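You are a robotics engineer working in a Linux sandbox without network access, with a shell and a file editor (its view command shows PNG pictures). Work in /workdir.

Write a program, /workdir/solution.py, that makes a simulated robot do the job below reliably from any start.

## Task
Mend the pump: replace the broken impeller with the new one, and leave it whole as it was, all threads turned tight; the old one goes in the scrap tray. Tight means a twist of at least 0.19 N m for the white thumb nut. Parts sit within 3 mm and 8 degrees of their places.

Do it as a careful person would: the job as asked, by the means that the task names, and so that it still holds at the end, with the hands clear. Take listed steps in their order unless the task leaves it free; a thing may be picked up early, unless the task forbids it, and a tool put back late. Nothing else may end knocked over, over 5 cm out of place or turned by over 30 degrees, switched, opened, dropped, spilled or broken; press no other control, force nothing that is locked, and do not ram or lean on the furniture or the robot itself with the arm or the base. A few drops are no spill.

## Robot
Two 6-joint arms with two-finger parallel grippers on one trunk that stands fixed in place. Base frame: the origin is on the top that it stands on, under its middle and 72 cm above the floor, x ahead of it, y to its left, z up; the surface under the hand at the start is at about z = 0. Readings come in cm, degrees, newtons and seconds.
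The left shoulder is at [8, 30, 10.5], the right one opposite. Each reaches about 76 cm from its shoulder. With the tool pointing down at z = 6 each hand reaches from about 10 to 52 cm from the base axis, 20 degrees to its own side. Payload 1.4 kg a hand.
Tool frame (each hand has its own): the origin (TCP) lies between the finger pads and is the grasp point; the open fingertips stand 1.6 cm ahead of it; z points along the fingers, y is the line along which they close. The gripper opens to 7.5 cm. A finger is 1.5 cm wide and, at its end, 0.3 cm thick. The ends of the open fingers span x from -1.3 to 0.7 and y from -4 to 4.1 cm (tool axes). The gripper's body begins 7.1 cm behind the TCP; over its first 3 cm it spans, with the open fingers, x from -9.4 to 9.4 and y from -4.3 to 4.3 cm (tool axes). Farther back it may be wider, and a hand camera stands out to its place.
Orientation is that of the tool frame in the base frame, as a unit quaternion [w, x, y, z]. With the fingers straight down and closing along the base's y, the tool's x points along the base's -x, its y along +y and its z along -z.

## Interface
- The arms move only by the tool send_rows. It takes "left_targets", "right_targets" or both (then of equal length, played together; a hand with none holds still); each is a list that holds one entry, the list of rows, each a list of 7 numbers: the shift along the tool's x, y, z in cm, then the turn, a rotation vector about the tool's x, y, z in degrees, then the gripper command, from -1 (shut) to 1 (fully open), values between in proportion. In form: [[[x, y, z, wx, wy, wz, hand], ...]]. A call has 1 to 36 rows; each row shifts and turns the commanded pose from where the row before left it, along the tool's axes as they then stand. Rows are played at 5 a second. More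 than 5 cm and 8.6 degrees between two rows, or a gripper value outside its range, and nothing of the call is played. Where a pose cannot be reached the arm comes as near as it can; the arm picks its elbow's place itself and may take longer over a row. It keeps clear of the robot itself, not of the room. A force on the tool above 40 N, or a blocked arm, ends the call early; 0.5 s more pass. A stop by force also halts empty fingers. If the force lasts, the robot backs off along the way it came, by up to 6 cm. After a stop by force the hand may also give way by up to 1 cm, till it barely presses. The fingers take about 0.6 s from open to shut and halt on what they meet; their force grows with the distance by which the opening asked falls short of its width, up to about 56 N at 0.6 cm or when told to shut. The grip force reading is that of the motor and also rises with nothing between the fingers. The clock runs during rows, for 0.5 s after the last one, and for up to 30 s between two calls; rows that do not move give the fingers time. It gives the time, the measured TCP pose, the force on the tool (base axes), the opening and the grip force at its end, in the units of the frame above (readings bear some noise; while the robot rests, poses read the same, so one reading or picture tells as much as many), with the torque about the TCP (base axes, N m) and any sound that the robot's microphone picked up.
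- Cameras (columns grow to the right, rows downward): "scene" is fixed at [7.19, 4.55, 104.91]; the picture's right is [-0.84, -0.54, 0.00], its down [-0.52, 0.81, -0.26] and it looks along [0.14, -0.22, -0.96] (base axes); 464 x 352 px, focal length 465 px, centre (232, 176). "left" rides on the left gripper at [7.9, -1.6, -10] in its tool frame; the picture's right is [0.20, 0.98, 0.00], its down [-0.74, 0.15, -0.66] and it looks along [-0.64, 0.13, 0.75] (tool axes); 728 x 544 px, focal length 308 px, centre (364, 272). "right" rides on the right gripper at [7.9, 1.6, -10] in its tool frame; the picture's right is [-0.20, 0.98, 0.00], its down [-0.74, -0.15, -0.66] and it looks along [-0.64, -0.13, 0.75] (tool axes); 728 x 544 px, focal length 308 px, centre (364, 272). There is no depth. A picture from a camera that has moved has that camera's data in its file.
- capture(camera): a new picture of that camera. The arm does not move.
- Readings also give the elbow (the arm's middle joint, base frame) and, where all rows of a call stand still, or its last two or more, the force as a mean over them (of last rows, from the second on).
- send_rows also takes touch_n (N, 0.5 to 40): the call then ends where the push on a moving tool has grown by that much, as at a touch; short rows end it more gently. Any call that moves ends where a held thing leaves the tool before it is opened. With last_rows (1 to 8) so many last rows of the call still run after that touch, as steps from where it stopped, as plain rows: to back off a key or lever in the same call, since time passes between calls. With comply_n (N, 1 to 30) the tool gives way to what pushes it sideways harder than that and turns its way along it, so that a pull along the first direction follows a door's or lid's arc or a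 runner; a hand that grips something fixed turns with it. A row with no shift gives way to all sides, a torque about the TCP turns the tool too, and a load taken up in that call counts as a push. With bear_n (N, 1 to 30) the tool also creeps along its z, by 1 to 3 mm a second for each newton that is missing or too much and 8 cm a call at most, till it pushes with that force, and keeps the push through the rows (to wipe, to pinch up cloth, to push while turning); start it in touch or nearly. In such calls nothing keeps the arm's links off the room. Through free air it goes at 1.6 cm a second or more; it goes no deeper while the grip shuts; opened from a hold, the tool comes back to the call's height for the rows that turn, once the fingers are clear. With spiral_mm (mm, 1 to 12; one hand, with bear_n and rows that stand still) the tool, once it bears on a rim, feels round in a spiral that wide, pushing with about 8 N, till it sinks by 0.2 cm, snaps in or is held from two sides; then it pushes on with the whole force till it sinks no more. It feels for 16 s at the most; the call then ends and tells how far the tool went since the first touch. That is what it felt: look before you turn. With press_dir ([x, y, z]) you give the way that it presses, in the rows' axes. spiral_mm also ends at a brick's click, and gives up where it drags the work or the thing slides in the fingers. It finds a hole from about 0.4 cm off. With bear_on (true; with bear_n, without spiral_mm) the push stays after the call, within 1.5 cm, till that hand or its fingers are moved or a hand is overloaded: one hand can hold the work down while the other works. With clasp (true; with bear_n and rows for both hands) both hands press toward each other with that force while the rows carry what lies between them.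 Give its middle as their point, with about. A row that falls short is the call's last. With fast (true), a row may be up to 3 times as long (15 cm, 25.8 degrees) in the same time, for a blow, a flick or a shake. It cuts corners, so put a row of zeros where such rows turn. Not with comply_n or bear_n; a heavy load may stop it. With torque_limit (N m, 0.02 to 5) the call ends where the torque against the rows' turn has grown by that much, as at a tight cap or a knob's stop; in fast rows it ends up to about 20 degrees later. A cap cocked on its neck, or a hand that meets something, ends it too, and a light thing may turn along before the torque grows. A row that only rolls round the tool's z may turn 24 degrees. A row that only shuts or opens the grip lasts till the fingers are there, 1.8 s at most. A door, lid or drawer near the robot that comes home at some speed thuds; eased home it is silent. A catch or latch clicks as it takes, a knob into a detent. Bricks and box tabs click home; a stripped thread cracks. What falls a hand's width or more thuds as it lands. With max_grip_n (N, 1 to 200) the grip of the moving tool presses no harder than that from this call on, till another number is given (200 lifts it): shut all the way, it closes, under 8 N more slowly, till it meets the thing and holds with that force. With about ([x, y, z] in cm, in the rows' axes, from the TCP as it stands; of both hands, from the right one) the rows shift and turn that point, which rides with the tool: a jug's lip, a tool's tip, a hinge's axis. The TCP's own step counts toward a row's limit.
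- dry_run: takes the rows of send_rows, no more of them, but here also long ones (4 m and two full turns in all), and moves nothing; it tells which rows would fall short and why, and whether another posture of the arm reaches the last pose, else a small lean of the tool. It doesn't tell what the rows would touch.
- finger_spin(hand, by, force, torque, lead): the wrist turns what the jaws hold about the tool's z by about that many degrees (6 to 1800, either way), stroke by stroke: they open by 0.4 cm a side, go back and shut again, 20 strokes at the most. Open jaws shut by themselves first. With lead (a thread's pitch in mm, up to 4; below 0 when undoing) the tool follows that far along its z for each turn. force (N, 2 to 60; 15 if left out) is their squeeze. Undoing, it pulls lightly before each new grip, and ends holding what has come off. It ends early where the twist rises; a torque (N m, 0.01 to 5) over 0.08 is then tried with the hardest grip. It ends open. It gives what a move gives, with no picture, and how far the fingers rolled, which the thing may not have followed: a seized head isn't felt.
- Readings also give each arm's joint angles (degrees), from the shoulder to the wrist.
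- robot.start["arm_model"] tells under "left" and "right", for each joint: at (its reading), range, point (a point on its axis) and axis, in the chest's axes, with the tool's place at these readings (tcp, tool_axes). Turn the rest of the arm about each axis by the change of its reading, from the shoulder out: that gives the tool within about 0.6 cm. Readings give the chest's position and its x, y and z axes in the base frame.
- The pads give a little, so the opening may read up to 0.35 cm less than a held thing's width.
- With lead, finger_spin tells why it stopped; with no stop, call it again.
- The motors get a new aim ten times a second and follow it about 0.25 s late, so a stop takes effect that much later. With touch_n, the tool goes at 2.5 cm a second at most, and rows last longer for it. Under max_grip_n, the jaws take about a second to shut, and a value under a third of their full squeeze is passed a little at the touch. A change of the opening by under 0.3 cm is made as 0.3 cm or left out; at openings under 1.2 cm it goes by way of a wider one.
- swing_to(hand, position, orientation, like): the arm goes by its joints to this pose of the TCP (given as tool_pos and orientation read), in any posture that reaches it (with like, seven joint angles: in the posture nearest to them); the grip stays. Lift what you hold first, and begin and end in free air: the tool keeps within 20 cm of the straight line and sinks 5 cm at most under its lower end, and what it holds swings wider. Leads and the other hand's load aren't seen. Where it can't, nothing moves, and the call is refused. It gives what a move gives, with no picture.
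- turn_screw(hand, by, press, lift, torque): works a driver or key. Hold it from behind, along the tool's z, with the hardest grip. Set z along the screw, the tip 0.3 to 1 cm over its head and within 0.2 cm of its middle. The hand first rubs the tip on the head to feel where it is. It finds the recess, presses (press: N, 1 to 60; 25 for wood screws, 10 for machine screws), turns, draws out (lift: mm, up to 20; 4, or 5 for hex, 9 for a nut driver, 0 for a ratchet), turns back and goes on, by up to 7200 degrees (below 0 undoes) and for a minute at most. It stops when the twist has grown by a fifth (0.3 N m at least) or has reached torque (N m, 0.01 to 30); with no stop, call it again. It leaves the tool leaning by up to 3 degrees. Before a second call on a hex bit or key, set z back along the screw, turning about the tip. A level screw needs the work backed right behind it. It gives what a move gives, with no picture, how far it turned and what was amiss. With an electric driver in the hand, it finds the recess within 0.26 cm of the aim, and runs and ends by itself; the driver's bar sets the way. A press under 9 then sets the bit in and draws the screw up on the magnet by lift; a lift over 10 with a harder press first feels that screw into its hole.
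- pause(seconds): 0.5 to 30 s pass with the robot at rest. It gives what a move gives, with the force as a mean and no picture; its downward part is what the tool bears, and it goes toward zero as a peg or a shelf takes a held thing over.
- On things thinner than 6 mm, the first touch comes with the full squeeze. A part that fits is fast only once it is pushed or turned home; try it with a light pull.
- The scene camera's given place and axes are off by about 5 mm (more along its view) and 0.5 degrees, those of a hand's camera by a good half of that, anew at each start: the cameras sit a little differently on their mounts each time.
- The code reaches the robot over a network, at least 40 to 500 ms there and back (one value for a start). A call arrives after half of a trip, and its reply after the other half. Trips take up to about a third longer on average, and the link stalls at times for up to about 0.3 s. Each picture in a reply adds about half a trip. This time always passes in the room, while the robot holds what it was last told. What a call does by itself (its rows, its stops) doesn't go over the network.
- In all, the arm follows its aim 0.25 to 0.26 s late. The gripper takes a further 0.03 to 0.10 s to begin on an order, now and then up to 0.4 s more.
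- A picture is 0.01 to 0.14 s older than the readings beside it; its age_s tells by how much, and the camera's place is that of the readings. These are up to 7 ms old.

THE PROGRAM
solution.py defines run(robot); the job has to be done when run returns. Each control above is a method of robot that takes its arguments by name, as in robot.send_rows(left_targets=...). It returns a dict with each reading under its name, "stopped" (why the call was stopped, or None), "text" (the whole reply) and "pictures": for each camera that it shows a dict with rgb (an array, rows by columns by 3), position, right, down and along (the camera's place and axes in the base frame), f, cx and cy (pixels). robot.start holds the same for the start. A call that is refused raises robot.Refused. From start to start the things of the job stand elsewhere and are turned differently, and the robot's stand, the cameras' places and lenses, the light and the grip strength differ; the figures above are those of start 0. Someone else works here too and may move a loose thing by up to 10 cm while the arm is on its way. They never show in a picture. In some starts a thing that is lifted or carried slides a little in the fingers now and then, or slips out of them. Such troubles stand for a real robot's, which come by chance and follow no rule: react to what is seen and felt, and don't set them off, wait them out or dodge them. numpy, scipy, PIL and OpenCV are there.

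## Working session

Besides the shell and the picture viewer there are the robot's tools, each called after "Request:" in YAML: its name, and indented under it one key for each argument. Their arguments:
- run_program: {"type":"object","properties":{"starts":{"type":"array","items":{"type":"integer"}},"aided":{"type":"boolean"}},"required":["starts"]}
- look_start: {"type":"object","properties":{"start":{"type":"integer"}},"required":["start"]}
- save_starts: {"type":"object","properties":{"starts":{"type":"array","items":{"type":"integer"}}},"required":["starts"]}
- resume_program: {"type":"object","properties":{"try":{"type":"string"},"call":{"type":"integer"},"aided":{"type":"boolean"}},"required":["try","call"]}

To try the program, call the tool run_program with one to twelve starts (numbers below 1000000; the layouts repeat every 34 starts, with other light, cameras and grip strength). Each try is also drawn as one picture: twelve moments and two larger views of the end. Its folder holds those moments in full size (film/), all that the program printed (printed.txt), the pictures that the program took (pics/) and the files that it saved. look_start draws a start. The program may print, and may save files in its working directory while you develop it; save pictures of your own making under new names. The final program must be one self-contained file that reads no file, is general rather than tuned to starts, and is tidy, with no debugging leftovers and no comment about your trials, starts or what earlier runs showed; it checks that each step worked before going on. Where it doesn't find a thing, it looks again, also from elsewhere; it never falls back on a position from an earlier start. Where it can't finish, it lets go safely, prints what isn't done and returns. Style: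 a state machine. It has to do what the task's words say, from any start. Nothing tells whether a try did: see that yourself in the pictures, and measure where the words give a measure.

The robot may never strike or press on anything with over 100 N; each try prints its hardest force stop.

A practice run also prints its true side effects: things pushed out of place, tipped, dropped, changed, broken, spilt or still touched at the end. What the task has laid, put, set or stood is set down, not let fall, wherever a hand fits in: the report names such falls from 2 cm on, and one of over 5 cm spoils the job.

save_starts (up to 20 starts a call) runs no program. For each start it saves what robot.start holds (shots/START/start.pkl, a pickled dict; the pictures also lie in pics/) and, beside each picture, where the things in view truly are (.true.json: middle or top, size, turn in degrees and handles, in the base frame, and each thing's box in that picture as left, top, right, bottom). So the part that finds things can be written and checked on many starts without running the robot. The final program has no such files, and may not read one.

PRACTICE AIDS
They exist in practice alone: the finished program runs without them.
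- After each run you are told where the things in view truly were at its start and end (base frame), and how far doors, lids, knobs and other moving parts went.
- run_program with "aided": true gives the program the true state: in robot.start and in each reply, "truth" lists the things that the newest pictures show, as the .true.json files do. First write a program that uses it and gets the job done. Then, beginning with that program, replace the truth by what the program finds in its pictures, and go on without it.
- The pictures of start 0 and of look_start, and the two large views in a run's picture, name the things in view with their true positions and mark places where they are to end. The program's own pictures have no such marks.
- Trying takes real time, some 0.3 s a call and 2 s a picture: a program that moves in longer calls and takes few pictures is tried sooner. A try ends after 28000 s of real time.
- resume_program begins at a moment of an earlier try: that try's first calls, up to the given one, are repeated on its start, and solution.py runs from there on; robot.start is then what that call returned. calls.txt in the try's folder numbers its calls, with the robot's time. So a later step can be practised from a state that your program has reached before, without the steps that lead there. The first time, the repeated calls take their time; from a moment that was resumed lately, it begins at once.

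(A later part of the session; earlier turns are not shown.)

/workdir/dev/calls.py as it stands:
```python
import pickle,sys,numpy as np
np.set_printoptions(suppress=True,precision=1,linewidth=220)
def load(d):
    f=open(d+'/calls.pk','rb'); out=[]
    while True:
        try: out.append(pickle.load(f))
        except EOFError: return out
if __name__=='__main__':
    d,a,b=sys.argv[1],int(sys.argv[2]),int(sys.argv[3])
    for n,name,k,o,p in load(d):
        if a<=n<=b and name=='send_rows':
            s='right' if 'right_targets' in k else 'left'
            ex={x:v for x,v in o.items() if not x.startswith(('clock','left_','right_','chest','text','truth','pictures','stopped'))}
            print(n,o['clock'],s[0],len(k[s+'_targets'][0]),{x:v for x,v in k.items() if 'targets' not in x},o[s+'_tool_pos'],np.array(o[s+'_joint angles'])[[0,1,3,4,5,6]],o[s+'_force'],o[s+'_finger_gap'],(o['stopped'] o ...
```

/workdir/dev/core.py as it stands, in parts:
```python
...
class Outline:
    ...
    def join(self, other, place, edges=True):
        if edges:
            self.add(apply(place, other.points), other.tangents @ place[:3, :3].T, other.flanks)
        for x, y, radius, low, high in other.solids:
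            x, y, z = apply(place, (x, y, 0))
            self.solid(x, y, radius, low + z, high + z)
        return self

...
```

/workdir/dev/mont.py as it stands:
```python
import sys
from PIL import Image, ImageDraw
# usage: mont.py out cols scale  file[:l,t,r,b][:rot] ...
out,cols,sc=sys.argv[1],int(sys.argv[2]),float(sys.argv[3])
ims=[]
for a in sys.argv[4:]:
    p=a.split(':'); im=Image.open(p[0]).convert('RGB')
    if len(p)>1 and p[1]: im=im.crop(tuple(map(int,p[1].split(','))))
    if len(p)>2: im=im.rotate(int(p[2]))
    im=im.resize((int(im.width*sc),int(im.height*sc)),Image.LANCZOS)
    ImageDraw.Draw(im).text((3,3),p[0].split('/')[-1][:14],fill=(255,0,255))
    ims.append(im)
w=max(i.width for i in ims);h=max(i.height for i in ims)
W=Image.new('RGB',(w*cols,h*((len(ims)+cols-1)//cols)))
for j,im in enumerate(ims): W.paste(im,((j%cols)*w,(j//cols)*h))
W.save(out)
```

View /tmp/m.png

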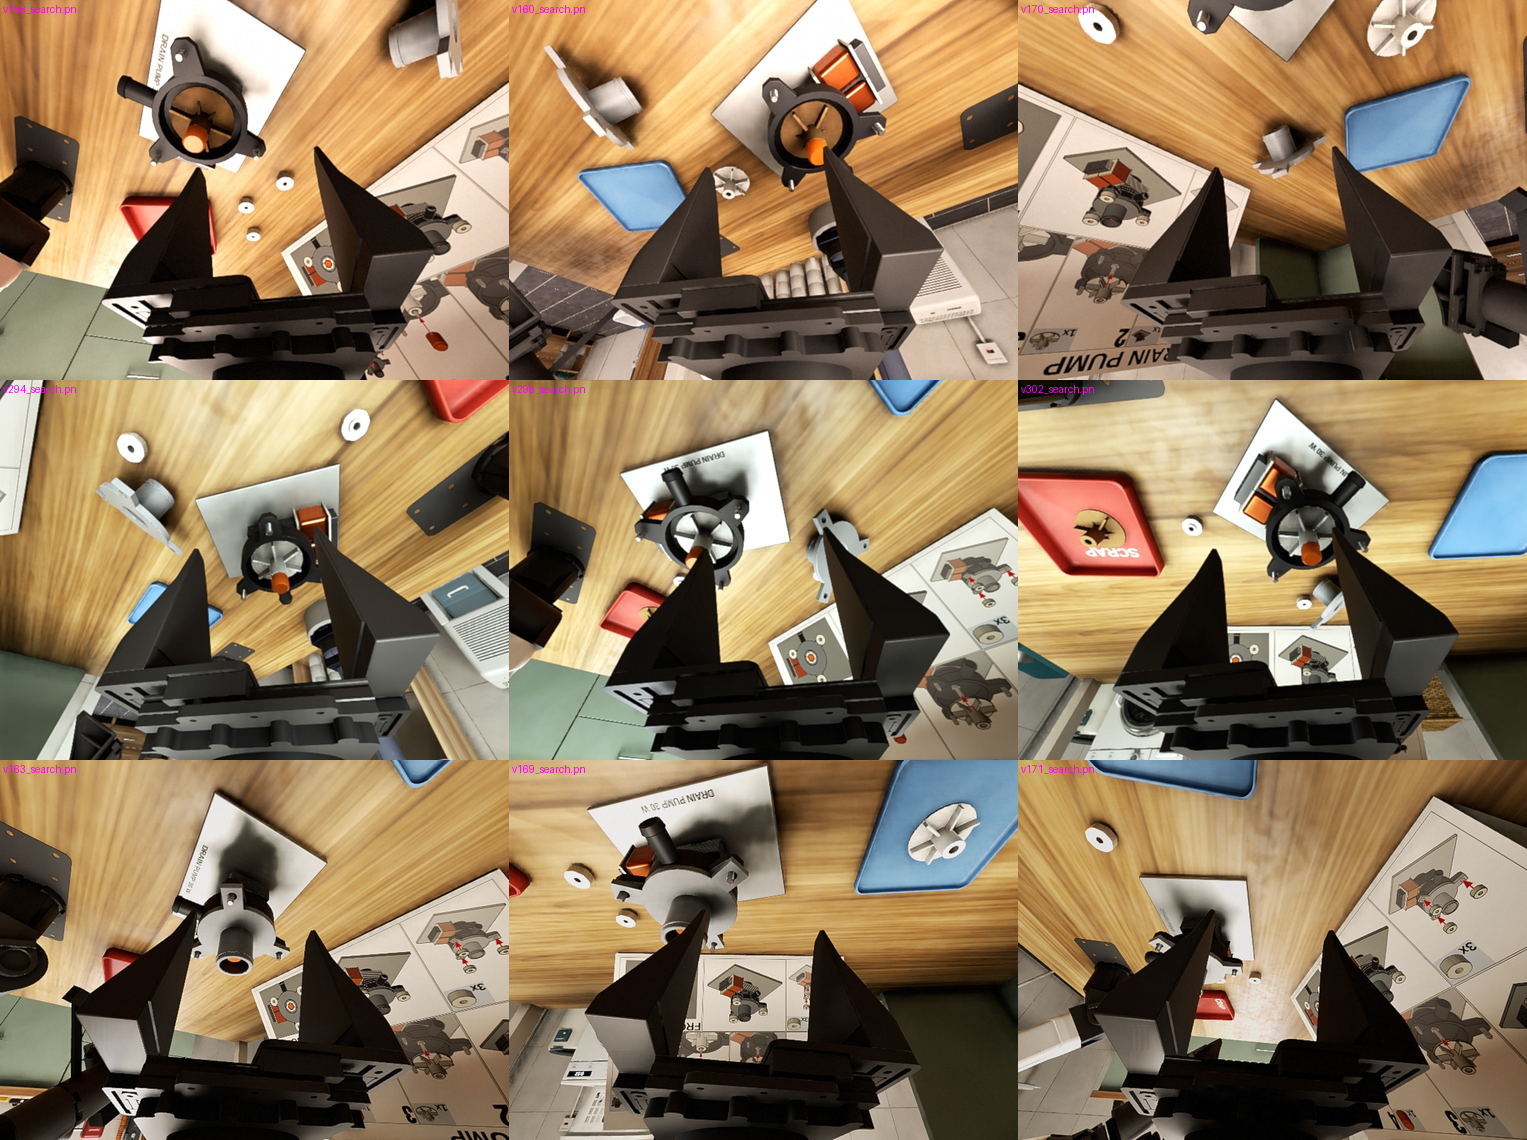

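```bash
cd /workdir && echo "#### 450"; awk '/DROP \(.thumb/{f=1} f' runs/032_start450/log.txt | grep -v "firm\|route\|warmth" | head -9 | cut -c1-230;  awk '/== screw_on_nut/{f=1} f' runs/032_start450/log.txt | grep -v "firm\|route\|warmth\|made out" | cut -c1-200 | head -44; echo "#### 475"; awk '/DROP \(.thumb/{f=1} f' runs/032_start475/log.txt | grep -v "firm\|route\|warmth\|made out" | head -34 | cut -c1-260
```

```text
#### 450
DROP ('thumb nut 1', 'out', 9) (25.37 9.85 13.95 | -0.3 -0.1 -16.7)
  #47 t=157.7 dropped (25.37 9.85 13.95 | -0.3 -0.1 -16.7) lag=[-0.11  0.12 -0.05] F=[-1.7  2.1 -1.6] Tz=-0.03 gap=0.0  {'heard': 'thud'} | 
take_off_nut: the thumb nut 1 slipped out of the fingers
== back_off #47 t=157.7
== put_in_order #48 t=159.0
  #51   made out [(0.68, 0.13, 0, array([27.1, 14.6])), (0.52, 0.26, 180, array([40.5, -5.7])), (0.52, 0.26, 180, array([40.5, -5.7])), (0.57, 0.5, 38, array([49.9,  4.8])), (0.54, 0.5, 38, array([50. ,  4.6])), (0.5, 0.5, 38, arr
  #51 see search 0.68 n=78 (40.53 -5.68 1.58 | 0.0 0.0 -16.7) | 
  #53   made out [(0.57, 0.16, 180, array([40.7, -5.7])), (0.57, 0.16, 180, array([40.7, -5.7])), (0.61, 0.5, 38, array([50.1,  7. ])), (0.61, 0.5, 38, array([50.1,  7.3])), (0.55, 0.5, 90, array([53.7, -5.3])), (0.55, 0.5, 90, ar
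  #53 see search 0.71 n=78 (40.67 -5.73 1.62 | 0.0 0.0 -16.7) | 
== screw_on_nut #308 t=819.6
  #308 retrieve (np.float64(-105.86544285952104), 42, 0, -6.580619182228112, -33, 106, array([22.5,  5. ]))
  #311 see thumb nut 1 0.74 n=78 (40.92 -5.59 1.59 | 0.0 0.0 -52.6) | 
  #313 see thumb nut 1 0.64 n=73 (40.73 -5.66 1.36 | 0.0 0.1 -95.0) | 
  #315 t=838.5 shut (40.73 -5.87 0.54 | -25.6 7.6 -105.6) lag=[ 0.04 -0.02 -0.28] F=[-3.6  2.6  0.3] Tz=0.04 gap=2.34   | nut[40.9,-5.1,0.8]y179t180
  #319 t=853.1 touch (21.94 5.11 1.06 | 7.6 48.2 -6.0) lag=[0. 0. 0.] F=[-2.5  1.4  1.2] Tz=0.03 gap=2.34 stopped in row 15 (left hand): the force on the tool changed by as muc  | nut[22.2,5.2,1.4]y-9
  #324 see thumb nut 1 0.78 n=60 (23.51 5.01 1.34 | -90.0 -90.0 175.1) | nut[22.6,5.2,1.3]y-96t90
  #324 retrieve (np.float64(355.0725599245468), 42, 0, -6.580619182228112, -33, 16, array([22.5,  5. ]))
  #327 see thumb nut 1 0.73 n=60 (23.51 5.04 1.40 | -89.9 -90.0 174.1) | nut[22.6,5.2,1.3]y-96t90
  #329 pic thumb nut 1
screw_on_nut: the thumb nut 1 is not where it was
== back_off #329 t=875.0
== put_in_order #331 t=883.0
  #334 see search 0.68 n=69 (23.41 4.85 1.28 | -89.8 -90.0 174.6) | nut[22.6,5.2,1.3]y-96t90
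  #336 see search 0.62 n=77 (49.05 3.91 1.31 | 0.3 38.0 -0.4) | 
  #338 pic search
  #340 pic search
  #342 see search 0.59 n=73 (23.63 5.16 1.35 | -89.8 -90.0 173.8) | nut[22.6,5.2,1.3]y-96t90
== screw_on_nut #342 t=918.1
  #342 retrieve (np.float64(354.62143941633747), 42, 0, -6.580619182228112, -33, 16, array([22.5,  5. ]))
  #345 see thumb nut 1 0.83 n=60 (23.48 5.03 1.40 | -89.9 -90.0 173.8) | nut[22.6,5.2,1.3]y-96t90
  #347 pic thumb nut 1
screw_on_nut: the thumb nut 1 is not where it was
== back_off #347 t=932.8
== put_in_order #349 t=940.7
  #352 see search 0.76 n=70 (23.40 4.82 1.21 | -89.7 -90.0 173.0) | nut[22.6,5.2,1.3]y-96t90
  #354 see search 0.62 n=77 (49.04 4.29 1.31 | -0.1 38.0 0.1) | 
  #356 pic search
  #358 pic search
  #360 pic search
  #362 see search 0.56 n=72 (23.35 4.90 1.35 | -89.8 -90.0 174.0) | nut[22.6,5.2,1.3]y-96t90
== screw_on_nut #362 t=981.6
  #362 retrieve (np.float64(353.01845819483896), 42, 0, -6.580619182228112, -33, 16, array([22.5,  5. ]))
  #365 see thumb nut 1 0.67 n=60 (23.36 4.94 1.44 | -89.9 -90.0 170.1) | nut[22.6,5.2,1.3]y-96t90
  #367 pic thumb nut 1
screw_on_nut: the thumb nut 1 is not where it was
== back_off #367 t=996.2
== put_in_order #369 t=1004.0
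  #372 see search 0.68 n=69 (23.42 4.81 1.23 | -89.7 -90.0 175.6) | nut[22.6,5.2,1.3]y-96t90
  #374 see search 0.74 n=84 (-0.92 -2.86 0.44 | -0.2 -38.0 179.7) | 
  #376 see search 0.72 n=64 (23.69 4.62 1.41 | -90.0 -90.0 175.3) | nut[22.6,5.2,1.3]y-96t90
== screw_on_nut #376 t=1025.0
  #376 retrieve (np.float64(355.25987225852447), 42, 0, -6.580619182228112, -33, 16, array([22.5,  5. ]))
  #379 see thumb nut 1 0.82 n=60 (23.46 4.99 1.43 | -89.9 -90.0 171.3) | nut[22.6,5.2,1.3]y-96t90
#### 475
DROP ('thumb nut 3', 'in', 8) (28.51 -18.26 13.98 | -1.1 -0.0 9.1)
  #468 t=1126.3 dropped (28.51 -18.26 13.98 | -1.1 -0.0 9.1) lag=[-0.17  0.48 -0.11] F=[-2.2 -1.  -2.6] Tz=-0.05 gap=0.0  {'heard': 'thud'} | nut[27.4,-18.5,1.1]y-97t43
screw_on_nut: the thumb nut 3 slipped out of the fingers
== back_off #468 t=1126.3
== put_in_order #469 t=1127.5
  #472 see search 0.71 n=59 (27.99 -18.39 0.37 | 7.4 -37.6 -170.4) | nut[27.4,-18.5,1.1]y-97t43
  #473 trim [ 0.46  0.1  -0.2   1.11 -0.11  2.95]
  #474 see search 0.78 n=59 (27.94 -18.64 0.43 | -3.0 -38.0 176.1) | nut[27.4,-18.5,1.1]y-97t43
== screw_on_nut #474 t=1140.3
  #474 retrieve (np.float64(356.11783646573826), 37, 0, 93.00326860870615, -3, 3, array([ 21., -16.]))
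  #476 trim [-0.51  0.78  0.48 -1.79 -1.34 -0.07]
  #477 see thumb nut 3 0.84 n=56 (28.11 -18.43 0.38 | -3.7 -37.9 175.2) | nut[27.4,-18.5,1.1]y-97t43
screw_on_nut: the right arm was stopped: stopped in row 8 (right hand): the force on the tool passed its limit at 57 N (the readings are from after the stop); the commanded pose is now the measured one
== back_off #478 t=1152.8
== put_in_order #480 t=1159.7
== screw_on_nut #480 t=1159.7
  #480 retrieve (np.float64(355.1936920011892), 42, 0, 93.00326860870615, 2, 3, array([ 21., -16.]))
  #482 trim [-1.3   0.57  0.99 -0.31 -3.61  1.88]
  #483 see thumb nut 3 0.83 n=60 (26.65 -18.71 -0.25 | 0.0 0.0 175.2) | nut[27.0,-18.8,0.8]y-125t0
  #483 retrieve (np.float64(-11.354248782383923), 37, 0, 93.00326860870615, 32, 6, array([ 21., -16.]))
screw_on_nut: the right arm was stopped: stopped in row 12 (right hand): the force on the tool passed its limit at 40 N (the readings are from after the stop); the commanded pose is now the measured one
== back_off #485 t=1171.0
== put_in_order #487 t=1176.3
== screw_on_nut #487 t=1176.3
  #487 retrieve (np.float64(-11.354248782383923), 37, 0, 93.00326860870615, 32, 6, array([ 21., -16.]))
  #490 see thumb nut 3 0.82 n=60 (27.11 -18.68 0.03 | 0.0 0.0 175.2) | nut[27.0,-18.8,0.8]y-125t0
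  #492 see thumb nut 3 0.59 n=69 (27.28 -18.64 0.02 | -0.0 -0.1 175.2) | nut[27.0,-18.8,0.8]y-125t0
screw_on_nut: the right hand is held up
== back_off #493 t=1187.4
== put_in_order #495 t=1194.8
== screw_on_nut #495 t=1194.8
  #495 retrieve (np.float64(28.064146016447154), 32, 0, 93.00326860870615, 32, 1, array([ 21., -16.]))
  #498 see thumb nut 3 0.90 n=60 (27.04 -18.76 0.18 | 0.0 -0.0 175.2) | nut[27.0,-18.8,0.8]y-125t0
  #500 see thumb nut 3 0.63 n=67 (27.12 -18.70 0.11 | -0.0 -0.0 175.2) | nut[27.0,-18.8,0.8]y-125t0
```

```bash
cd /workdir && python3 dev/mont.py /tmp/m.png 3 0.7 runs/032_start450/v327*.png runs/032_start450/v329*.png runs/032_start459/v179*.png runs/032_start459/v181*.png runs/032_start475/v477*.png runs/032_start467/v232*.png runs/032_start467/v256*.png runs/032_start415/v241*.png runs/032_start475/v500*.png; awk '/#500 see/{f=1} f' runs/032_start475/log.txt | grep -v "firm\|route\|warmth\|made out" | head -16 | cut -c1-240; grep -n "body\[" runs/032_start475/log.txt | sed 's/.*#\([0-9]*\) .*body\(\[[^]]*\]y-*[0-9]*\).*/\1 \2/' | uniq -f1 | tail
```

```text
  #500 see thumb nut 3 0.63 n=67 (27.12 -18.70 0.11 | -0.0 -0.0 175.2) | nut[27.0,-18.8,0.8]y-125t0
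  #507 t=1216.7 shut (27.45 -18.71 0.46 | 7.3 -15.5 28.2) lag=[0.21 0.35 0.24] F=[-5.9 -3.1  9.4] Tz=-0.04 gap=2.35  {'stops so far': '3, the hardest at 57 N'} | nut[27.0,-19.1,0.8]y-131t0
  #511 t=1228.8 touch (20.93 -15.94 0.52 | 16.0 1.5 92.8) lag=[0. 0. 0.] F=[2.1 0.  0.3] Tz=0.05 gap=2.35 stopped in row 13 (right hand): the force on the tool changed by as mu {'stops so far': '3, the hardest at 57 N'} | nut[20.8,-16.5,0.8
  #516 see thumb nut 3 0.97 n=60 (20.93 -16.38 0.25 | 0.0 -0.0 -120.0) | nut[20.8,-16.5,0.8]y-67t0
  #518 see thumb nut 3 0.97 n=60 (20.96 -16.42 0.24 | 0.1 -0.0 -120.0) | nut[20.8,-16.5,0.8]y-67t0
  #520 t=1244.7 shut (20.97 -16.51 0.78 | -0.2 -0.1 82.6) lag=[ 0.14  0.01 -0.08] F=[0.  0.5 4.6] Tz=0.0 gap=2.38  {'stops so far': '3, the hardest at 57 N'} | nut[20.8,-16.5,0.8]y-67t0
  #523 see load 0.63 n=41 (33.01 -20.10 13.23 | -0.4 0.6 -178.6) | nut[32.7,-20.2,14.2]y-125t1
  #523 see pump 0.78 n=276 (35.09 -15.43 -0.02 | 0.5 0.1 -89.5) | body[35.0,-15.4,5.2]y-90t0 new[35.0,-15.4,8.0]y-148t0 cover[36.2,-15.5,10.0]y-90t0 cap[35.0,-15.4,10.3]y-90t0
  #529 see load 0.88 n=41 (32.27 -20.75 10.39 | 0.7 0.2 -123.1) | nut[32.3,-20.7,11.0]y-70t1
  #529 see pump 0.71 n=242 (35.11 -15.22 0.06 | 0.9 -0.1 -89.5) | body[35.0,-15.4,5.2]y-90t0 new[35.0,-15.4,8.0]y-148t0 cover[36.2,-15.5,10.0]y-90t0 cap[35.0,-15.4,10.3]y-90t0
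  #529 lined (array([ 0.67,  0.24,  1.84, -0.57,  0.45, -0.05]), 1259.1)
  #533 see load 0.85 n=41 (32.41 -20.08 10.00 | -0.0 0.4 -122.8) | nut[32.4,-20.0,10.6]y-70t0
  #533 see pump 0.72 n=247 (35.13 -15.30 0.04 | 0.7 -0.1 -89.4) | body[35.0,-15.4,5.2]y-90t0 new[35.0,-15.4,8.0]y-148t0 cover[36.2,-15.5,10.0]y-90t0 cap[35.0,-15.4,10.3]y-90t0
  #533 lined (array([ 0.01, -0.06,  1.47, -0.32, -0.24,  0.2 ]), 1264.7)
  #536 see load 0.83 n=41 (32.48 -20.20 9.71 | -0.4 0.2 -122.9) | nut[32.5,-20.0,10.3]y-70t0
  #536 see pump 0.71 n=236 (35.12 -15.31 0.02 | 0.8 -0.1 -89.5) | body[35.0,-15.4,5.2]y-90t0 new[35.0,-15.4,8.0]y-148t0 cover[36.2,-15.5,10.0]y-90t0 cap[35.0,-15.4,10.3]y-90t0
9 [35.8,-16.1,5.2]y-84
73 [35.7,-16.1,5.2]y-84
106 [35.8,-16.1,5.2]y-84
121 [35.7,-16.1,5.2]y-84
334 [35.8,-16.1,5.2]y-84
410 [35.7,-16.0,5.2]y-85
418 [35.1,-15.4,5.2]y-90
444 [35.0,-15.4,5.2]y-90
562 [28.1,-17.3,5.2]y-3
```

View /tmp/m.png

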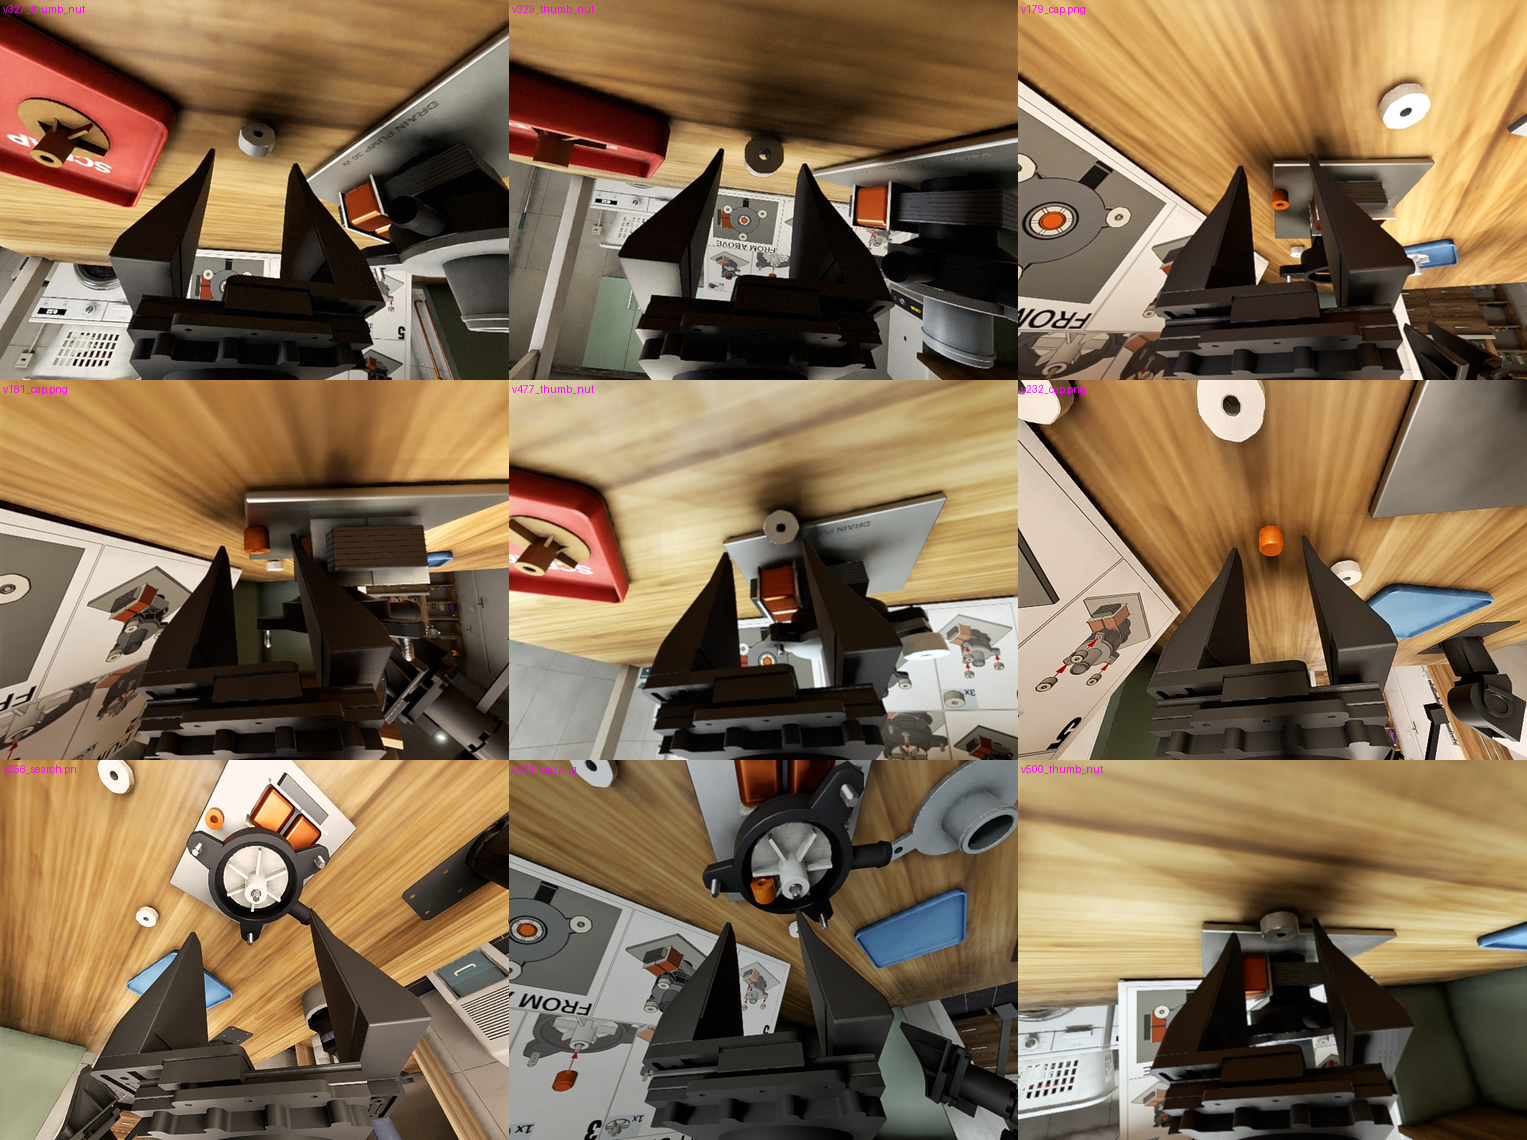

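```bash
cd /workdir && cat src/b_vision.py
```

```text
# ---------------------------------------------------------------- outlines in pictures

class Outline:
    """Points and tangents along a thing's edges, and upright cylinders that may hide them."""

    def __init__(self, middle=0.0, mouths=()):
        self.mouths = mouths  # the heights at which a hole along its axis opens
        self.points = np.zeros((0, 3))
        self.tangents = np.zeros((0, 3))
        self.flanks = np.zeros(0)  # how far a point stands aside from its axis, as seen by the eye
        self.solids = []
        self.middle = np.array([0, 0, middle], float)

    @property
    def size(self):
        return float(np.linalg.norm(self.points - self.middle, axis=1).mean())

    def add(self, points, tangents, flanks=0.0):
        self.points = np.vstack([self.points, points])
        self.tangents = np.vstack([self.tangents, tangents])
        self.flanks = np.concatenate([self.flanks, np.zeros(len(points)) + flanks])
        return self

    def ring(self, centre, radius, count, arc=(0, 360)):
        a = np.radians(arc[0] + (np.arange(count) + 0.5) / count * (arc[1] - arc[0]))
        rim = np.stack([np.cos(a), np.sin(a), 0 * a], 1)
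        return self.add(np.add(centre, radius * rim), np.cross([0, 0, 1], rim))

    def line(self, a, b, count, flank=0.0):
        a, b = np.array(a, float), np.array(b, float)
        t = (np.arange(count)[:, None] + 0.5) / count
        return self.add(a + t * (b - a), np.tile((b - a) / norm(b - a), (count, 1)), flank)

    def box(self, x0, x1, y0, y1, z, spacing, corner=0.0):
        for y in (y0, y1):
            self.line((x0 + corner, y, z), (x1 - corner, y, z), int((x1 - x0) / spacing))
        for x in (x0, x1):
            self.line((x, y0 + corner, z), (x, y1 - corner, z), int((y1 - y0) / spacing))
        return self

    def solid(self, x, y, radius, low, high):
        self.solids.append((x, y, radius, low, high))
        return self

    def pillar(self, x, y, radius, low, high, count):
        """An upright cylinder and its two flanks."""
        for flank in (-radius, radius):
            self.line((x, y, low), (x, y, high), count, flank)
        return self.solid(x, y, radius - 0.04, low, high)

    def join(self, other, place, edges=True):
        if edges:
            self.add(apply(place, other.points), other.tangents @ place[:3, :3].T, other.flanks)
        for x, y, radius, low, high in other.solids:
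            x, y, z = apply(place, (x, y, 0))
            self.solid(x, y, radius, low + z, high + z)
        return self

    def seen_from(self, eye):
        sight = eye[:2] - self.points[:, :2]
        reach = np.maximum(np.linalg.norm(sight, axis=1), 1e-6)
        sine = np.clip(self.flanks / reach, -1, 1)[:, None]
        aside = (sight[:, ::-1] * (-1, 1) * np.sqrt(1 - sine ** 2) + sight * sine) / reach[:, None]
        return self.points + np.pad(aside * self.flanks[:, None], ((0, 0), (0, 1)))


def behind_cylinders(points, eye, solids):
    sight = eye - points
    hidden = np.zeros(len(points), bool)
    flat = sight[:, :2]
    rise = np.where(np.abs(sight[:, 2]) < 1e-6, 1e-6, sight[:, 2])
    for x, y, radius, low, high in solids:
        levels = (low - points[:, 2]) / rise, (high - points[:, 2]) / rise
        first, last = np.maximum(np.minimum(*levels), 0.003), np.minimum(np.maximum(*levels), 1.0)
        start = points[:, :2] - (x, y)
        t = -(start * flat).sum(1) / ((flat * flat).sum(1) + 1e-9)
        t = np.clip(t, first, np.maximum(first, last))
        hidden |= (last > first) & (np.linalg.norm(start + t[:, None] * flat, axis=1) < radius)
    return hidden


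def behind_fingers(points, eye, gap):
    """Which points (tool axes) the fingers or the gripper's body hide from the eye."""
    hidden = np.zeros(len(points), bool)
    sight = eye - points
    pieces = [[(0, 0, 1, -6.3), (1, 0, 0, 1.5)]]
    for side in (-1, 1):
        common = [(1, 0, 0, 0.7), (0, -side, 0, 0.05 - gap / 2), (0, 0, 1, 1.7), (-1, 0, 0.95, 2.1)]
        pieces.append(common + [(0, side, 0.2, gap / 2 + 0.66)])
        pieces.append(common + [(0, side, 0.43, gap / 2 + 0.36), (0, 0, 1, -0.8)])
    for planes in pieces:
        planes = np.array(planes, float)
        room = planes[:, 3] - points @ planes[:, :3].T
        rate = sight @ planes[:, :3].T
        t = room / np.where(np.abs(rate) < 1e-9, 1e-9, rate)
        enter = np.where(rate < 0, t, 0).max(1)
        leave = np.where(rate >= 0, t, 1).min(1)
        hidden |= leave > np.maximum(enter, 0) + 0.002
    return hidden


class Fit(NamedTuple):
    place: np.ndarray
    count: int      # of the outline's points that are in view
    score: float    # the share of them that lie on edges
    support: float  # the same, weighted by how near and clear the edges are


def best_of(fits):
    return max(fits, key=lambda fit: fit.support)


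class View:
    """A picture with its camera's pose; for a hand's camera also the tool's pose and opening."""

    def __init__(self, picture, camera=None, tool=None, gap=None):
        self.rgb = np.ascontiguousarray(picture["rgb"])
        self.camera = camera_pose(picture) if camera is None else camera
        self.tool, self.gap = tool, gap
        self.f = picture["f"]
        self.centre = np.array([picture["cx"], picture["cy"]]) - 0.5
        self.size = np.array(self.rgb.shape[1::-1])

    @cached_property
    def smooth(self):
        return cv2.GaussianBlur(self.rgb.astype(np.float32), (0, 0), 0.8)

    @cached_property
    def slopes(self):
        toned = 16 * np.sqrt(self.smooth + 12)
        return cv2.Sobel(toned, cv2.CV_32F, 1, 0) / 8, cv2.Sobel(toned, cv2.CV_32F, 0, 1) / 8

    @property
    def eye(self):
        return self.camera[:3, 3]

    def project(self, points):
        q = (np.asarray(points) - self.eye) @ self.camera[:3, :3]
        return self.centre + self.f * q[..., :2] / np.maximum(q[..., 2:], 0.1)

    def ray(self, pixels):
        q = (np.asarray(pixels, float) - self.centre) / self.f
        return np.concatenate([q, np.ones(q.shape[:-1] + (1,))], -1) @ self.camera[:3, :3].T

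    def depths(self, point, distances):
        """Steps for find, along the line of sight to a point."""
        sight = (point - self.eye) / norm(point - self.eye)
        return [np.concatenate([distance * sight, np.zeros(3)]) for distance in distances]

    def shows(self, points):
        """Which points lie in the picture and clear of the hand."""
        pixels = self.project(points)
        seen = ((pixels > 3) & (pixels < self.size - 4)).all(1)
        if self.tool is not None:
            back = inv(self.tool)
            seen &= ~behind_fingers(apply(back, points), apply(back, self.eye), self.gap)
        return seen

    def colours(self, points):
        """The logarithms of red, green and blue at a list or grid of points."""
        pixels = self.project(points).astype(np.float32)
        colours = cv2.remap(self.smooth, pixels.reshape(len(pixels), -1, 2), None, cv2.INTER_LINEAR)
        return np.log(colours + 10).reshape(*pixels.shape[:-1], 3)

    def hues(self, points):
        """Those of red to green and of blue to green."""
        return self.colours(points) @ [(1, 0), (-1, -1), (0, 1)]

    def filled(self, outline, place):
        """How bright the mouth of a thing's hole is against its rim: near 0 if the hole is there, 0.5 if none shows."""
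        eye = apply(inv(place), self.eye) - outline.middle
        for z in outline.mouths:
            if eye[2] * np.sign(z - outline.middle[2]) > 0.3 * norm(eye):
                rings = (apply(place, [(*polar(radius, a), z) for a in range(0, 360, 30)]) for radius in (0.1, 0.48))
                hole, rim = (np.median(self.colours(ring).mean(1)) for ring in rings)
                return min(float(np.exp(hole - rim)), 1.2)
        return 0.5

    def trace(self, outline, place):
        """The visible points of an outline: their places, pixels and normals in the picture."""
        eye = apply(inv(place), self.eye)
        points = outline.seen_from(eye)
        seen = self.shows(apply(place, points)) & ~behind_cylinders(points, eye, outline.solids)
        points = points[seen]
        pixels = self.project(apply(place, points))
        along = self.project(apply(place, points + 0.01 * outline.tangents[seen])) - pixels
        along /= np.linalg.norm(along, axis=1, keepdims=True) + 1e-12
        return points, pixels, along[:, ::-1] * (-1, 1)

    @cached_property
    def edge_maps(self):
        """For twelve directions: how clear an edge lies within a pixel or two."""
        gx, gy = self.slopes
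        xx, yy, xy = (gx * gx).mean(2), (gy * gy).mean(2), (gx * gy).mean(2)
        maps = []
        for angle in range(0, 180, 15):
            c, s = polar(1, angle).astype(np.float32)
            across = np.maximum(c * c * xx + 2 * c * s * xy + s * s * yy, 0)
            edge = np.maximum(np.sqrt(across) - 1.5 * np.sqrt(np.maximum(xx + yy - across, 0)), 0)
            edge = cv2.dilate(edge / (edge + 3.5), np.ones((3, 3), np.uint8))
            maps.append(cv2.GaussianBlur(edge, (0, 0), 1.5))
        return np.array(maps)

    def nearest_edges(self, pixels, normals, reach):
        """How far along each normal the likeliest edge lies, and how clear it is (0 to 1)."""
        steps = np.arange(-reach - 0.5, reach + 0.51, 0.5)
        grid = (pixels[:, None] + steps[:, None] * normals[:, None]).astype(np.float32)
        gx, gy = (cv2.remap(g, grid, None, cv2.INTER_CUBIC) for g in self.slopes)
        nx, ny = normals[:, 0, None, None], normals[:, 1, None, None]
        across = np.sqrt(((gx * nx + gy * ny) ** 2).mean(2))
        along = np.sqrt(((gy * nx - gx * ny) ** 2).mean(2))
        mid = across[:, 1:-1]
        peak = (mid >= across[:, :-2]) & (mid > across[:, 2:]) & (mid > 2 * along[:, 1:-1]) & (mid > 1.2)
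        merit = peak * mid / (mid + 5) * np.exp(-(steps[1:-1] / reach) ** 2)
        best, rows = merit.argmax(1) + 1, np.arange(len(pixels))
        a, b, c = (across[rows, best + k] for k in (-1, 0, 1))
        between = np.clip(0.5 * (a - c) / (a - 2 * b + c - 1e-9), -1, 1)
        return steps[best] + 0.5 * between, (merit.max(1) > 0) * b / (b + 5)

    def refine(self, outline, place, prior, sigma, reaches=(4, 3, 2, 1.5)):
        """Draw an outline onto the picture's edges; sigma is how far it may lie from the prior."""
        stiffness = 1 / np.square(sigma)
        small = np.array([1e-3] * 3 + [1e-2] * 3)
        for reach in reaches:
            points, pixels, normals = self.trace(outline, place)
            if len(points) < 8:
                break
            away, weight = self.nearest_edges(pixels, normals, reach)
            goal = pixels + away[:, None] * normals

            def miss(T):
                return ((self.project(apply(T, points)) - goal) * normals).sum(1)

            slope = np.stack([(miss(displaced(place, d, outline.middle)) - miss(place)) / d.sum()
                              for d in np.diag(small)], 1)
            for _ in range(4):
                error = miss(place)
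                w = weight / (1 + (error / (0.35 * reach)) ** 2) ** 2
                drift = displacement(prior, place, outline.middle)
                step = np.linalg.solve(slope.T @ (slope * w[:, None]) + np.diag(stiffness),
                                       -slope.T @ (w * error) - stiffness * drift)
                place = displaced(place, step, outline.middle)
        return self.judge(outline, place)

    def judge(self, outline, place):
        _, pixels, normals = self.trace(outline, place)
        if len(pixels) < 8:
            return Fit(place, 0, 0.0, 0.0)
        away, weight = self.nearest_edges(pixels, normals, 1.5)
        score = float(np.mean((weight > 0) & (np.abs(away) < 1.0)))
        return Fit(place, len(pixels), score, float(np.mean(np.sqrt(weight) * np.exp(-away ** 2))))

    def candidates(self, outline, guesses, reach, level, least=12):
        """Slide the outline over the picture from each guess, level or across the sight; the best poses come first."""
        reach, stride = int(reach), 2 if reach > 20 else 1
        maps = np.pad(self.edge_maps, ((0, 0), (reach, reach), (reach, reach)))
        found = []
        for guess in guesses:
            _, pixels, normals = self.trace(outline, guess)
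            if len(pixels) < 12:
                continue
            bins = np.round(np.arctan2(normals[:, 1], normals[:, 0]) * 12 / np.pi).astype(int) % 12
            total = sum(maps[k, y:y + 2 * reach + 1:stride, x:x + 2 * reach + 1:stride]
                        for k, (x, y) in zip(bins, np.round(pixels).astype(int))) / max(len(pixels), least)
            row, column = np.unravel_index(total.argmax(), total.shape)
            middle = apply(guess, outline.middle)
            ray, sight = self.ray(self.project(middle) + stride * np.array([column, row]) - reach), middle - self.eye
            normal = np.array([0, 0, -1]) if level else sight
            moved = ray * (normal @ sight) / max(normal @ ray, 1e-3)
            found.append((float(total[row, column]), shifted(guess, moved - sight)))
        return [place for _, place in sorted(found, key=lambda item: -item[0])]

    def find(self, outline, prior, sigma, reach, variants=((0,) * 6,), tries=4):
        """The best fit of an outline within reach pixels of the prior and its variants."""
        guesses = [displaced(prior, np.array(v, float), outline.middle) for v in variants]
        starts = self.candidates(outline, guesses, reach, sigma[2] < sigma[0])[:tries]
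        if 0 < reach < 20:
            starts.append(prior)
        fits = [self.refine(outline, start, prior, sigma) for start in starts]
        return self.polish(outline, best_of(fits or [self.judge(outline, prior)]), prior, sigma)

    def polish(self, outline, fit, prior, sigma):
        """Start afresh from poses close to a fit for as long as that finds a better one."""
        hop = np.minimum([0, 0, 0.3] + [7 / outline.size] * 3, sigma)
        hops = np.vstack([np.diag(hop)[2:], hop * [(0, 0, a, b, c, 0) for a in (-1, 0, 1) for b in (-1, 1) for c in (-1, 1)],
                          -np.diag(hop)[2:]])
        for _ in range(4):
            guesses = [displaced(fit.place, step, outline.middle) for step in hops]
            starts = self.candidates(outline, guesses, 5, sigma[2] < sigma[0])[:5]
            better = best_of([fit] + [self.refine(outline, start, prior, sigma, (2.5, 2, 1.5)) for start in starts])
            if better.support < fit.support + 0.005:
                break
            fit = better
        return fit

    def locate(self, outline, prior, least, turns=(0,)):
        """Fit a level thing near its prior pose; the search widens while the fit scores under least."""
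        fit = self.find(outline, prior, (1, 1, 0.3, 1.5, 1.5, 4), 14, spread_over(yaw=turns), 6)
        for reach, heights, tilts in ((60, (-0.6, 0, 0.6), (-1.5, 1.5)),
                                      (130, np.linspace(-1.4, 1.4, 5), (-4.5, -1.5, 1.5, 4.5))):
            if fit.score < least:
                steps = spread_over(heights, tilts, turns if len(turns) > 1 else (-4, 0, 4))
                fit = best_of([fit, self.find(outline, prior, (3, 3, heights[-1], 5, 5, 5), reach, steps, 10)])
        return fit

    def hunt(self, outline, spots, spacing, attitudes, sigma, tries, alike=12):
        """Fits anywhere near the spots, in any of the attitudes and no more than alike in one place; the best first."""
        guesses = [shifted(attitude, spot) for spot in spots for attitude in attitudes]
        reach = min(0.6 * spacing * self.f / min((norm(self.eye - spot) for spot in spots), default=1), 60)
        starts, middles = [], np.zeros((0, 3))
        for start in self.candidates(outline, guesses, reach, True, 0.4 * len(outline.points)):
            middle = apply(start, outline.middle)
            if len(starts) < tries and (np.linalg.norm(middles - middle, axis=1) < 1.5).sum() < alike:
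                starts, middles = starts + [start], np.vstack([middles, middle])
        return sorted((self.refine(outline, start, start, sigma) for start in starts), key=lambda fit: -fit.support)


def grid(xs, ys, spacing):
    """Points on the table."""
    return [np.array([x, y, 0.0]) for x in np.arange(xs[0], xs[1] + 0.1, spacing)
            for y in np.arange(ys[0], ys[1] + 0.1, spacing)]


def turned(yaws):
    return [upright(0, 0, 0, yaw) for yaw in yaws]


def camera_pose(picture):
    axes = np.array([picture["right"], picture["down"], picture["along"]], float).T
    return pose(picture["position"], np.degrees(Rotation.from_matrix(axes).as_rotvec()))


def spread_over(z=(0,), tilt=(0,), yaw=(0,)):
    """Steps for View.find: every mix of these heights, tilts and turns."""
    return [(0, 0, dz, a, b, c) for dz in z for a in tilt for b in tilt for c in yaw]
```

```bash
cd /workdir; awk '/#536 lined/{f=1} f' runs/032_start475/log.txt | grep -v "firm\|route\|warmth\|made out" | head -30 | cut -c1-250; python3 dev/calls.py runs/032_start475 544 563 | cut -c1-200
```

```text
  #536 lined (array([ 0.04,  0.06,  1.19,  0.07, -0.48,  0.2 ]), 1268.3)
  #539 sunk (array([ 0.15, -0.04,  0.73,  0.17, -1.43,  0.31]), array([ 2.3, -0.6, 10.7]))
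  #540 t=1275.3 press (32.38 -20.29 9.77 | -1.7 0.6 79.7) lag=[ 0.26 -0.06 -0.19] F=[ 0.4 -1.1  6.2] Tz=-0.01 gap=2.38  {'stops so far': '3, the hardest at 57 N'} | nut[32.4,-20.1,9.8]y-70t0
  #540 height 0.74
  #541 t=1292.2 press (32.42 -20.34 9.48 | -4.5 1.8 78.3) lag=[ 0.04  0.06 -0.3 ] F=[-6.5 -1.8  7.2] Tz=-0.07 gap=2.38  {'the right tool went since the first touch': [0.01, 0.07, -0.25], 'stops so far': '3, the hardest at 57 N'} | nut[32.4,-20.1,9.8]
  #541 height 0.45
  #542 t=1295.4 started (32.21 -19.83 9.36 | 1.6 3.5 -38.7) lag=[ 0.12 -0.61 -0.44] F=[-4.  -3.7 13.7] Tz=0.04 gap=2.38  {'stops so far': '3, the hardest at 57 N'} | nut[32.4,-20.1,9.8]y175t0
  #543 t=1297.3 pull (32.24 -19.83 9.48 | 1.4 3.5 -39.8) lag=[ 0.03 -0.63  0.2 ] F=[-5.8 -5.8 -6.7] Tz=0.01 gap=2.38  {'stops so far': '3, the hardest at 57 N'} | nut[32.4,-20.1,9.8]y175t0
  #546 see pump 0.33 n=314 (34.85 -15.89 0.49 | -0.5 2.4 -88.3) | 
screw_on_nut: the pump is not where it was
== back_off #546 t=1302.1
== survey #548 t=1309.5
  #549 scene pump [(0.7, '(27.11 -17.29 0.13 | -0.4 0.3 -2.6)')]
  #549 scrap tray (0.26, 0.28, array([[  1. ,   0. ,   0. ,  24.5],
       [  0. ,   1. ,   0. , -42. ],
       [  0. ,   0. ,   1. ,   0. ],
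       [  0. ,   0. ,   0. ,   1. ]]))
  #549 spares tray (1.15, 0.98, array([[ 0.09, -1.  ,  0.  , 22.  ],
       [ 1.  ,  0.09,  0.  , 13.5 ],
       [ 0.  ,  0.  ,  1.  ,  0.  ],
       [ 0.  ,  0.  ,  0.  ,  1.  ]]))
  #550 trim [ 0.4  -1.15 -0.27  0.52  0.7  -0.26]
  #551 scrap tray (0.39, 0.5, array([[  0.57,  -0.82,   0.  ,  23.  ],
       [  0.82,   0.57,   0.  , -38.  ],
       [  0.  ,   0.  ,   1.  ,   0.  ],
       [  0.  ,   0.  ,   0.  ,   1.  ]]))
  #555 scrap tray (0.4, 0.49, array([[  0.57,  -0.82,   0.  ,  22.  ],
       [  0.82,   0.57,   0.  , -39.5 ],
       [  0.  ,   0.  ,   1.  ,   0.  ],
       [  0.  ,   0.  ,   0.  ,   1.  ]]))
544 1298.4 r 1 {} [31.78, -20.01, 10.92] [ 19.2   4.5 102.6  70.8  99.1  54.9] [-0.1, -0.7, 18.4] 2.38  {"right joints allow a turn about the tool's z of": [60.0, -180.0], 'stops so far': '3, the hard
545 1302.1 r 13 {'fast': True} [33.2, -19.27, 10.74] [ 19.8   8.   99.   78.5  72.3 -99.4] [-3.9, 0.9, -7.6] 3.88  {"right joints allow a turn about the tool's z of": [230.0, -10.0], 'stops so far': '
547 1306.5 r 1 {} [33.71, -18.94, 10.77] [ 19.8   8.   98.8  77.3  72.  -99.7] [4.1, 3.6, -1.7] 5.34  {"right joints allow a turn about the tool's z of": [230.0, -10.0], 'stops so far': '3, the hardes
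548 1309.5 r 11 {'touch_n': 15} [34.71, -18.16, 14.84] [ 20.7   9.9  87.3  85.8  72.3 -99.3] [-2.9, -1.2, -2.2] 5.37  {"right joints allow a turn about the tool's z of": [230.0, -10.0], 'stops so far'
550 1320.3 r 23 {'fast': True} [24.39, -38.49, 14.7] [-26.5  -3.2 103.2  82.5  88.    0.3] [-1.8, 1.3, -1.2] 5.37  {"right joints allow a turn about the tool's z of": [120.0, -120.0], 'stops so far': 
552 1323.7 l 11 {} [21.35, 11.04, 12.16] [ 51.3 -49.5 149.3  24.7  90.6   1. ] [0.0, -0.3, 1.2] 7.51  {"left joints allow a turn about the tool's z of": [130.0, -120.0], 'stops so far': '3, the hardes
553 1326.5 l 10 {} [16.72, 16.71, 14.79] [ 50.8 -12.7 110.6  81.7  89.8   0.5] [-1.7, 1.9, -1.8] 7.51  {"left joints allow a turn about the tool's z of": [130.0, -130.0], 'stops so far': '3, the harde
554 1328.6 l 7 {} [18.47, 14.63, 14.81] [ 50.7  -6.6 105.5  80.9  89.8   0.4] [-1.9, 1.2, -2.3] 7.51  {"left joints allow a turn about the tool's z of": [130.0, -120.0], 'stops so far': '3, the hardes
556 1332.6 r 14 {'fast': True} [26.01, -29.81, 14.88] [  0.1  -2.9 102.7  83.6  88.6  -3.3] [-3.4, -0.8, -1.1] 5.37  {"right joints allow a turn about the tool's z of": [130.0, -120.0], 'stops so far'
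559 1335.5 l 7 {} [16.7, 16.76, 14.74] [ 50.7 -12.9 110.8  81.6  89.8   0.4] [0.1, -1.4, 2.7] 7.51  {"left joints allow a turn about the tool's z of": [130.0, -130.0], 'stops so far': '3, the hardest 
560 1339.9 l 18 {} [30.04, 30.64, 12.04] [ -1.2 -50.8 149.9  25.3  90.5   0.2] [0.1, -0.4, 1.9] 7.51  {"left joints allow a turn about the tool's z of": [130.0, -120.0], 'stops so far': '3, the hardes
561 1343.9 r 16 {'fast': True} [26.69, -17.89, 15.35] [ 29.8  -7.4 104.1  72.2  87.9  -5. ] [-0.3, -0.4, -0.2] 5.37  {"right joints allow a turn about the tool's z of": [130.0, -120.0], 'stops so far'
563 1350.9 r 16 {'fast': True} [26.54, -17.48, 15.42] [ 30.4  -4.4 101.   81.3 102.1  64.6] [-1.0, -0.9, -0.8] 5.37  {"right joints allow a turn about the tool's z of": [50.0, -200.0], 'stops so far':
```

```bash
cd /workdir && ls runs/032_start475/film runs/032_start475/v53[0-9]*png runs/032_start475/v54*png; python3 dev/mont.py /tmp/m.png 2 0.8 runs/032_start475/v536_pump.png runs/032_start475/v546_pump.png; python3 - <<'EOF'
import sys; sys.path.insert(0,'dev')
from calls import load
import numpy as np
for n,name,k,o,p in load('runs/032_start475'):
    if n in (542,543,544,545):
        print(n,{a:b for a,b in k.items() if 'targets' not in a},o['right_wrist_torque'],o['right_force'],o['right_finger_force'],o.get('heard'))
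        if n in (544,545): print(np.array(k['right_targets'][0]))
        print([(t['name'][-8:],t['centre'],t['yaw'],t.get('tilt')) for t in o.get('truth',[]) if 'centre' in t and ('body' in t['name'] or 'nut' in t['name'])])
EOF
for d in runs/029_* runs/032_*; do echo -n "$d: "; grep -o "#[0-9]* .*body\[[^]]*\]y-*[0-9]*" $d/log.txt | sed 's/^#\([0-9]*\) .*body\(\[[^]]*\]y-*[0-9]*\).*/\1 \2/' | python3 -c "
import sys,re,math
last=None;out=[]
for l in sys.stdin:
    n,r=l.split();v=[float(x) for x in re.findall(r'-?[0-9.]+',r)]
    if last and (math.hypot(v[0]-last[0],v[1]-last[1])>0.45 or abs(v[3]-last[3])>3): out.append(f'#{n}:{math.hypot(v[0]-last[0],v[1]-last[1]):.1f}cm/{v[3]-last[3]:.0f}')
    last=v
print(' '.join(out))"; done
```

```text
runs/032_start475/v533_load.png
runs/032_start475/v533_pump.png
runs/032_start475/v536_load.png
runs/032_start475/v536_pump.png
runs/032_start475/v546_pump.png

runs/032_start475/film:
00_0s.png
01_37s.png
02_93s.png
03_204s.png
04_336s.png
05_513s.png
06_705s.png
07_871s.png
08_1077s.png
09_1329s.png
10_1388s.png
11_1617s.png
542 {'fast': True} [0.29, -0.21, 0.04] [-4.0, -3.7, 13.7] 57.0 None
[('ump body', [35.1, -15.4, 5.2], -90.0, 0), ('humb nut', [40.5, -15.4, 9.2], -64.0, 0), ('humb nut', [32.3, -10.7, 9.2], -129.0, 0), ('humb nut', [32.4, -20.1, 9.8], 175.0, 0)]
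543 {} [0.64, -0.32, 0.01] [-5.8, -5.8, -6.7] 56.6 None
[('ump body', [35.1, -15.4, 5.2], -90.0, 0), ('humb nut', [40.5, -15.4, 9.3], -64.0, 0), ('humb nut', [32.4, -10.7, 9.3], -129.0, 0), ('humb nut', [32.4, -20.1, 9.8], 175.0, 0)]
544 {} [-0.07, 0.05, -0.02] [-0.1, -0.7, 18.4] 56.9 None
[[ 0.2  0.   0.9  0.   0.   0.  -1. ]]
[('ump body', [35.1, -15.4, 5.2], -90.0, 0), ('humb nut', [40.5, -15.4, 9.2], -64.0, 0), ('humb nut', [32.3, -10.7, 9.2], -129.0, 0), ('humb nut', [32.4, -20.1, 9.8], 175.0, 0)]
545 {'fast': True} [-0.11, 0.29, -0.79] [-3.9, 0.9, -7.6] 0.0 None
[[  0.    0.    0.    0.    0.    0.    0. ]
 [ -0.1   0.1  -0.4  -4.8  -2.7 -20.2   0. ]
 [ -0.1  -0.1   0.   -5.2  -0.3 -19.4   0. ]
 [ -0.1  -0.1   0.   -5.2  -0.3 -19.4   0. ]
 [ -0.1  -0.1  -0.   -5.2  -0.3 -19.3   0. ]
 [ -0.1  -0.1  -0.   -5.2  -0.3 -19.3   0. ]
 [ -0.1  -0.1  -0.   -5.2  -0.3 -19.3   0. ]
 [ -0.1  -0.1  -0.   -5.2  -0.3 -19.2   0. ]
 [ -0.1  -0.1  -0.   -5.1  -0.3 -19.2   0. ]
 [  0.    0.    0.    0.    0.    0.    0. ]
 [  0.    0.    0.    0.    0.    0.    0. ]
 [  0.    0.    0.    0.    0.    0.    0. ]
 [  0.    0.    0.    0.    0.    0.    0. ]]
[('ump body', [28.2, -17.4, 5.2], -5.0, 0), ('humb nut', [28.7, -12.0, 9.2], 21.0, 0), ('humb nut', [23.3, -19.7, 9.2], -44.0, 0), ('humb nut', [32.6, -20.5, 9.8], -103.0, 0)]
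runs/029_start414: 
runs/029_start415: #153:0.5cm/0 #207:0.6cm/0 #246:0.7cm/0 #267:13.2cm/30
runs/029_start419: 
runs/029_start420: 
runs/029_start422: 
runs/029_start423: #53:7.5cm/241
runs/029_start426: 
runs/029_start427: 
runs/029_start428: #70:3.9cm/-39
runs/029_start430: 
runs/029_start431: #167:0.6cm/3
runs/029_start432: 
runs/032_start415: 
runs/032_start443: 
runs/032_start450: 
runs/032_start455: 
runs/032_start459: 
runs/032_start462: 
runs/032_start467: 
runs/032_start469: 
runs/032_start470: 
runs/032_start471: #207:0.5cm/0
runs/032_start473: #425:0.8cm/4 #434:0.5cm/1
runs/032_start475: #418:0.8cm/-5 #562:7.2cm/87
```

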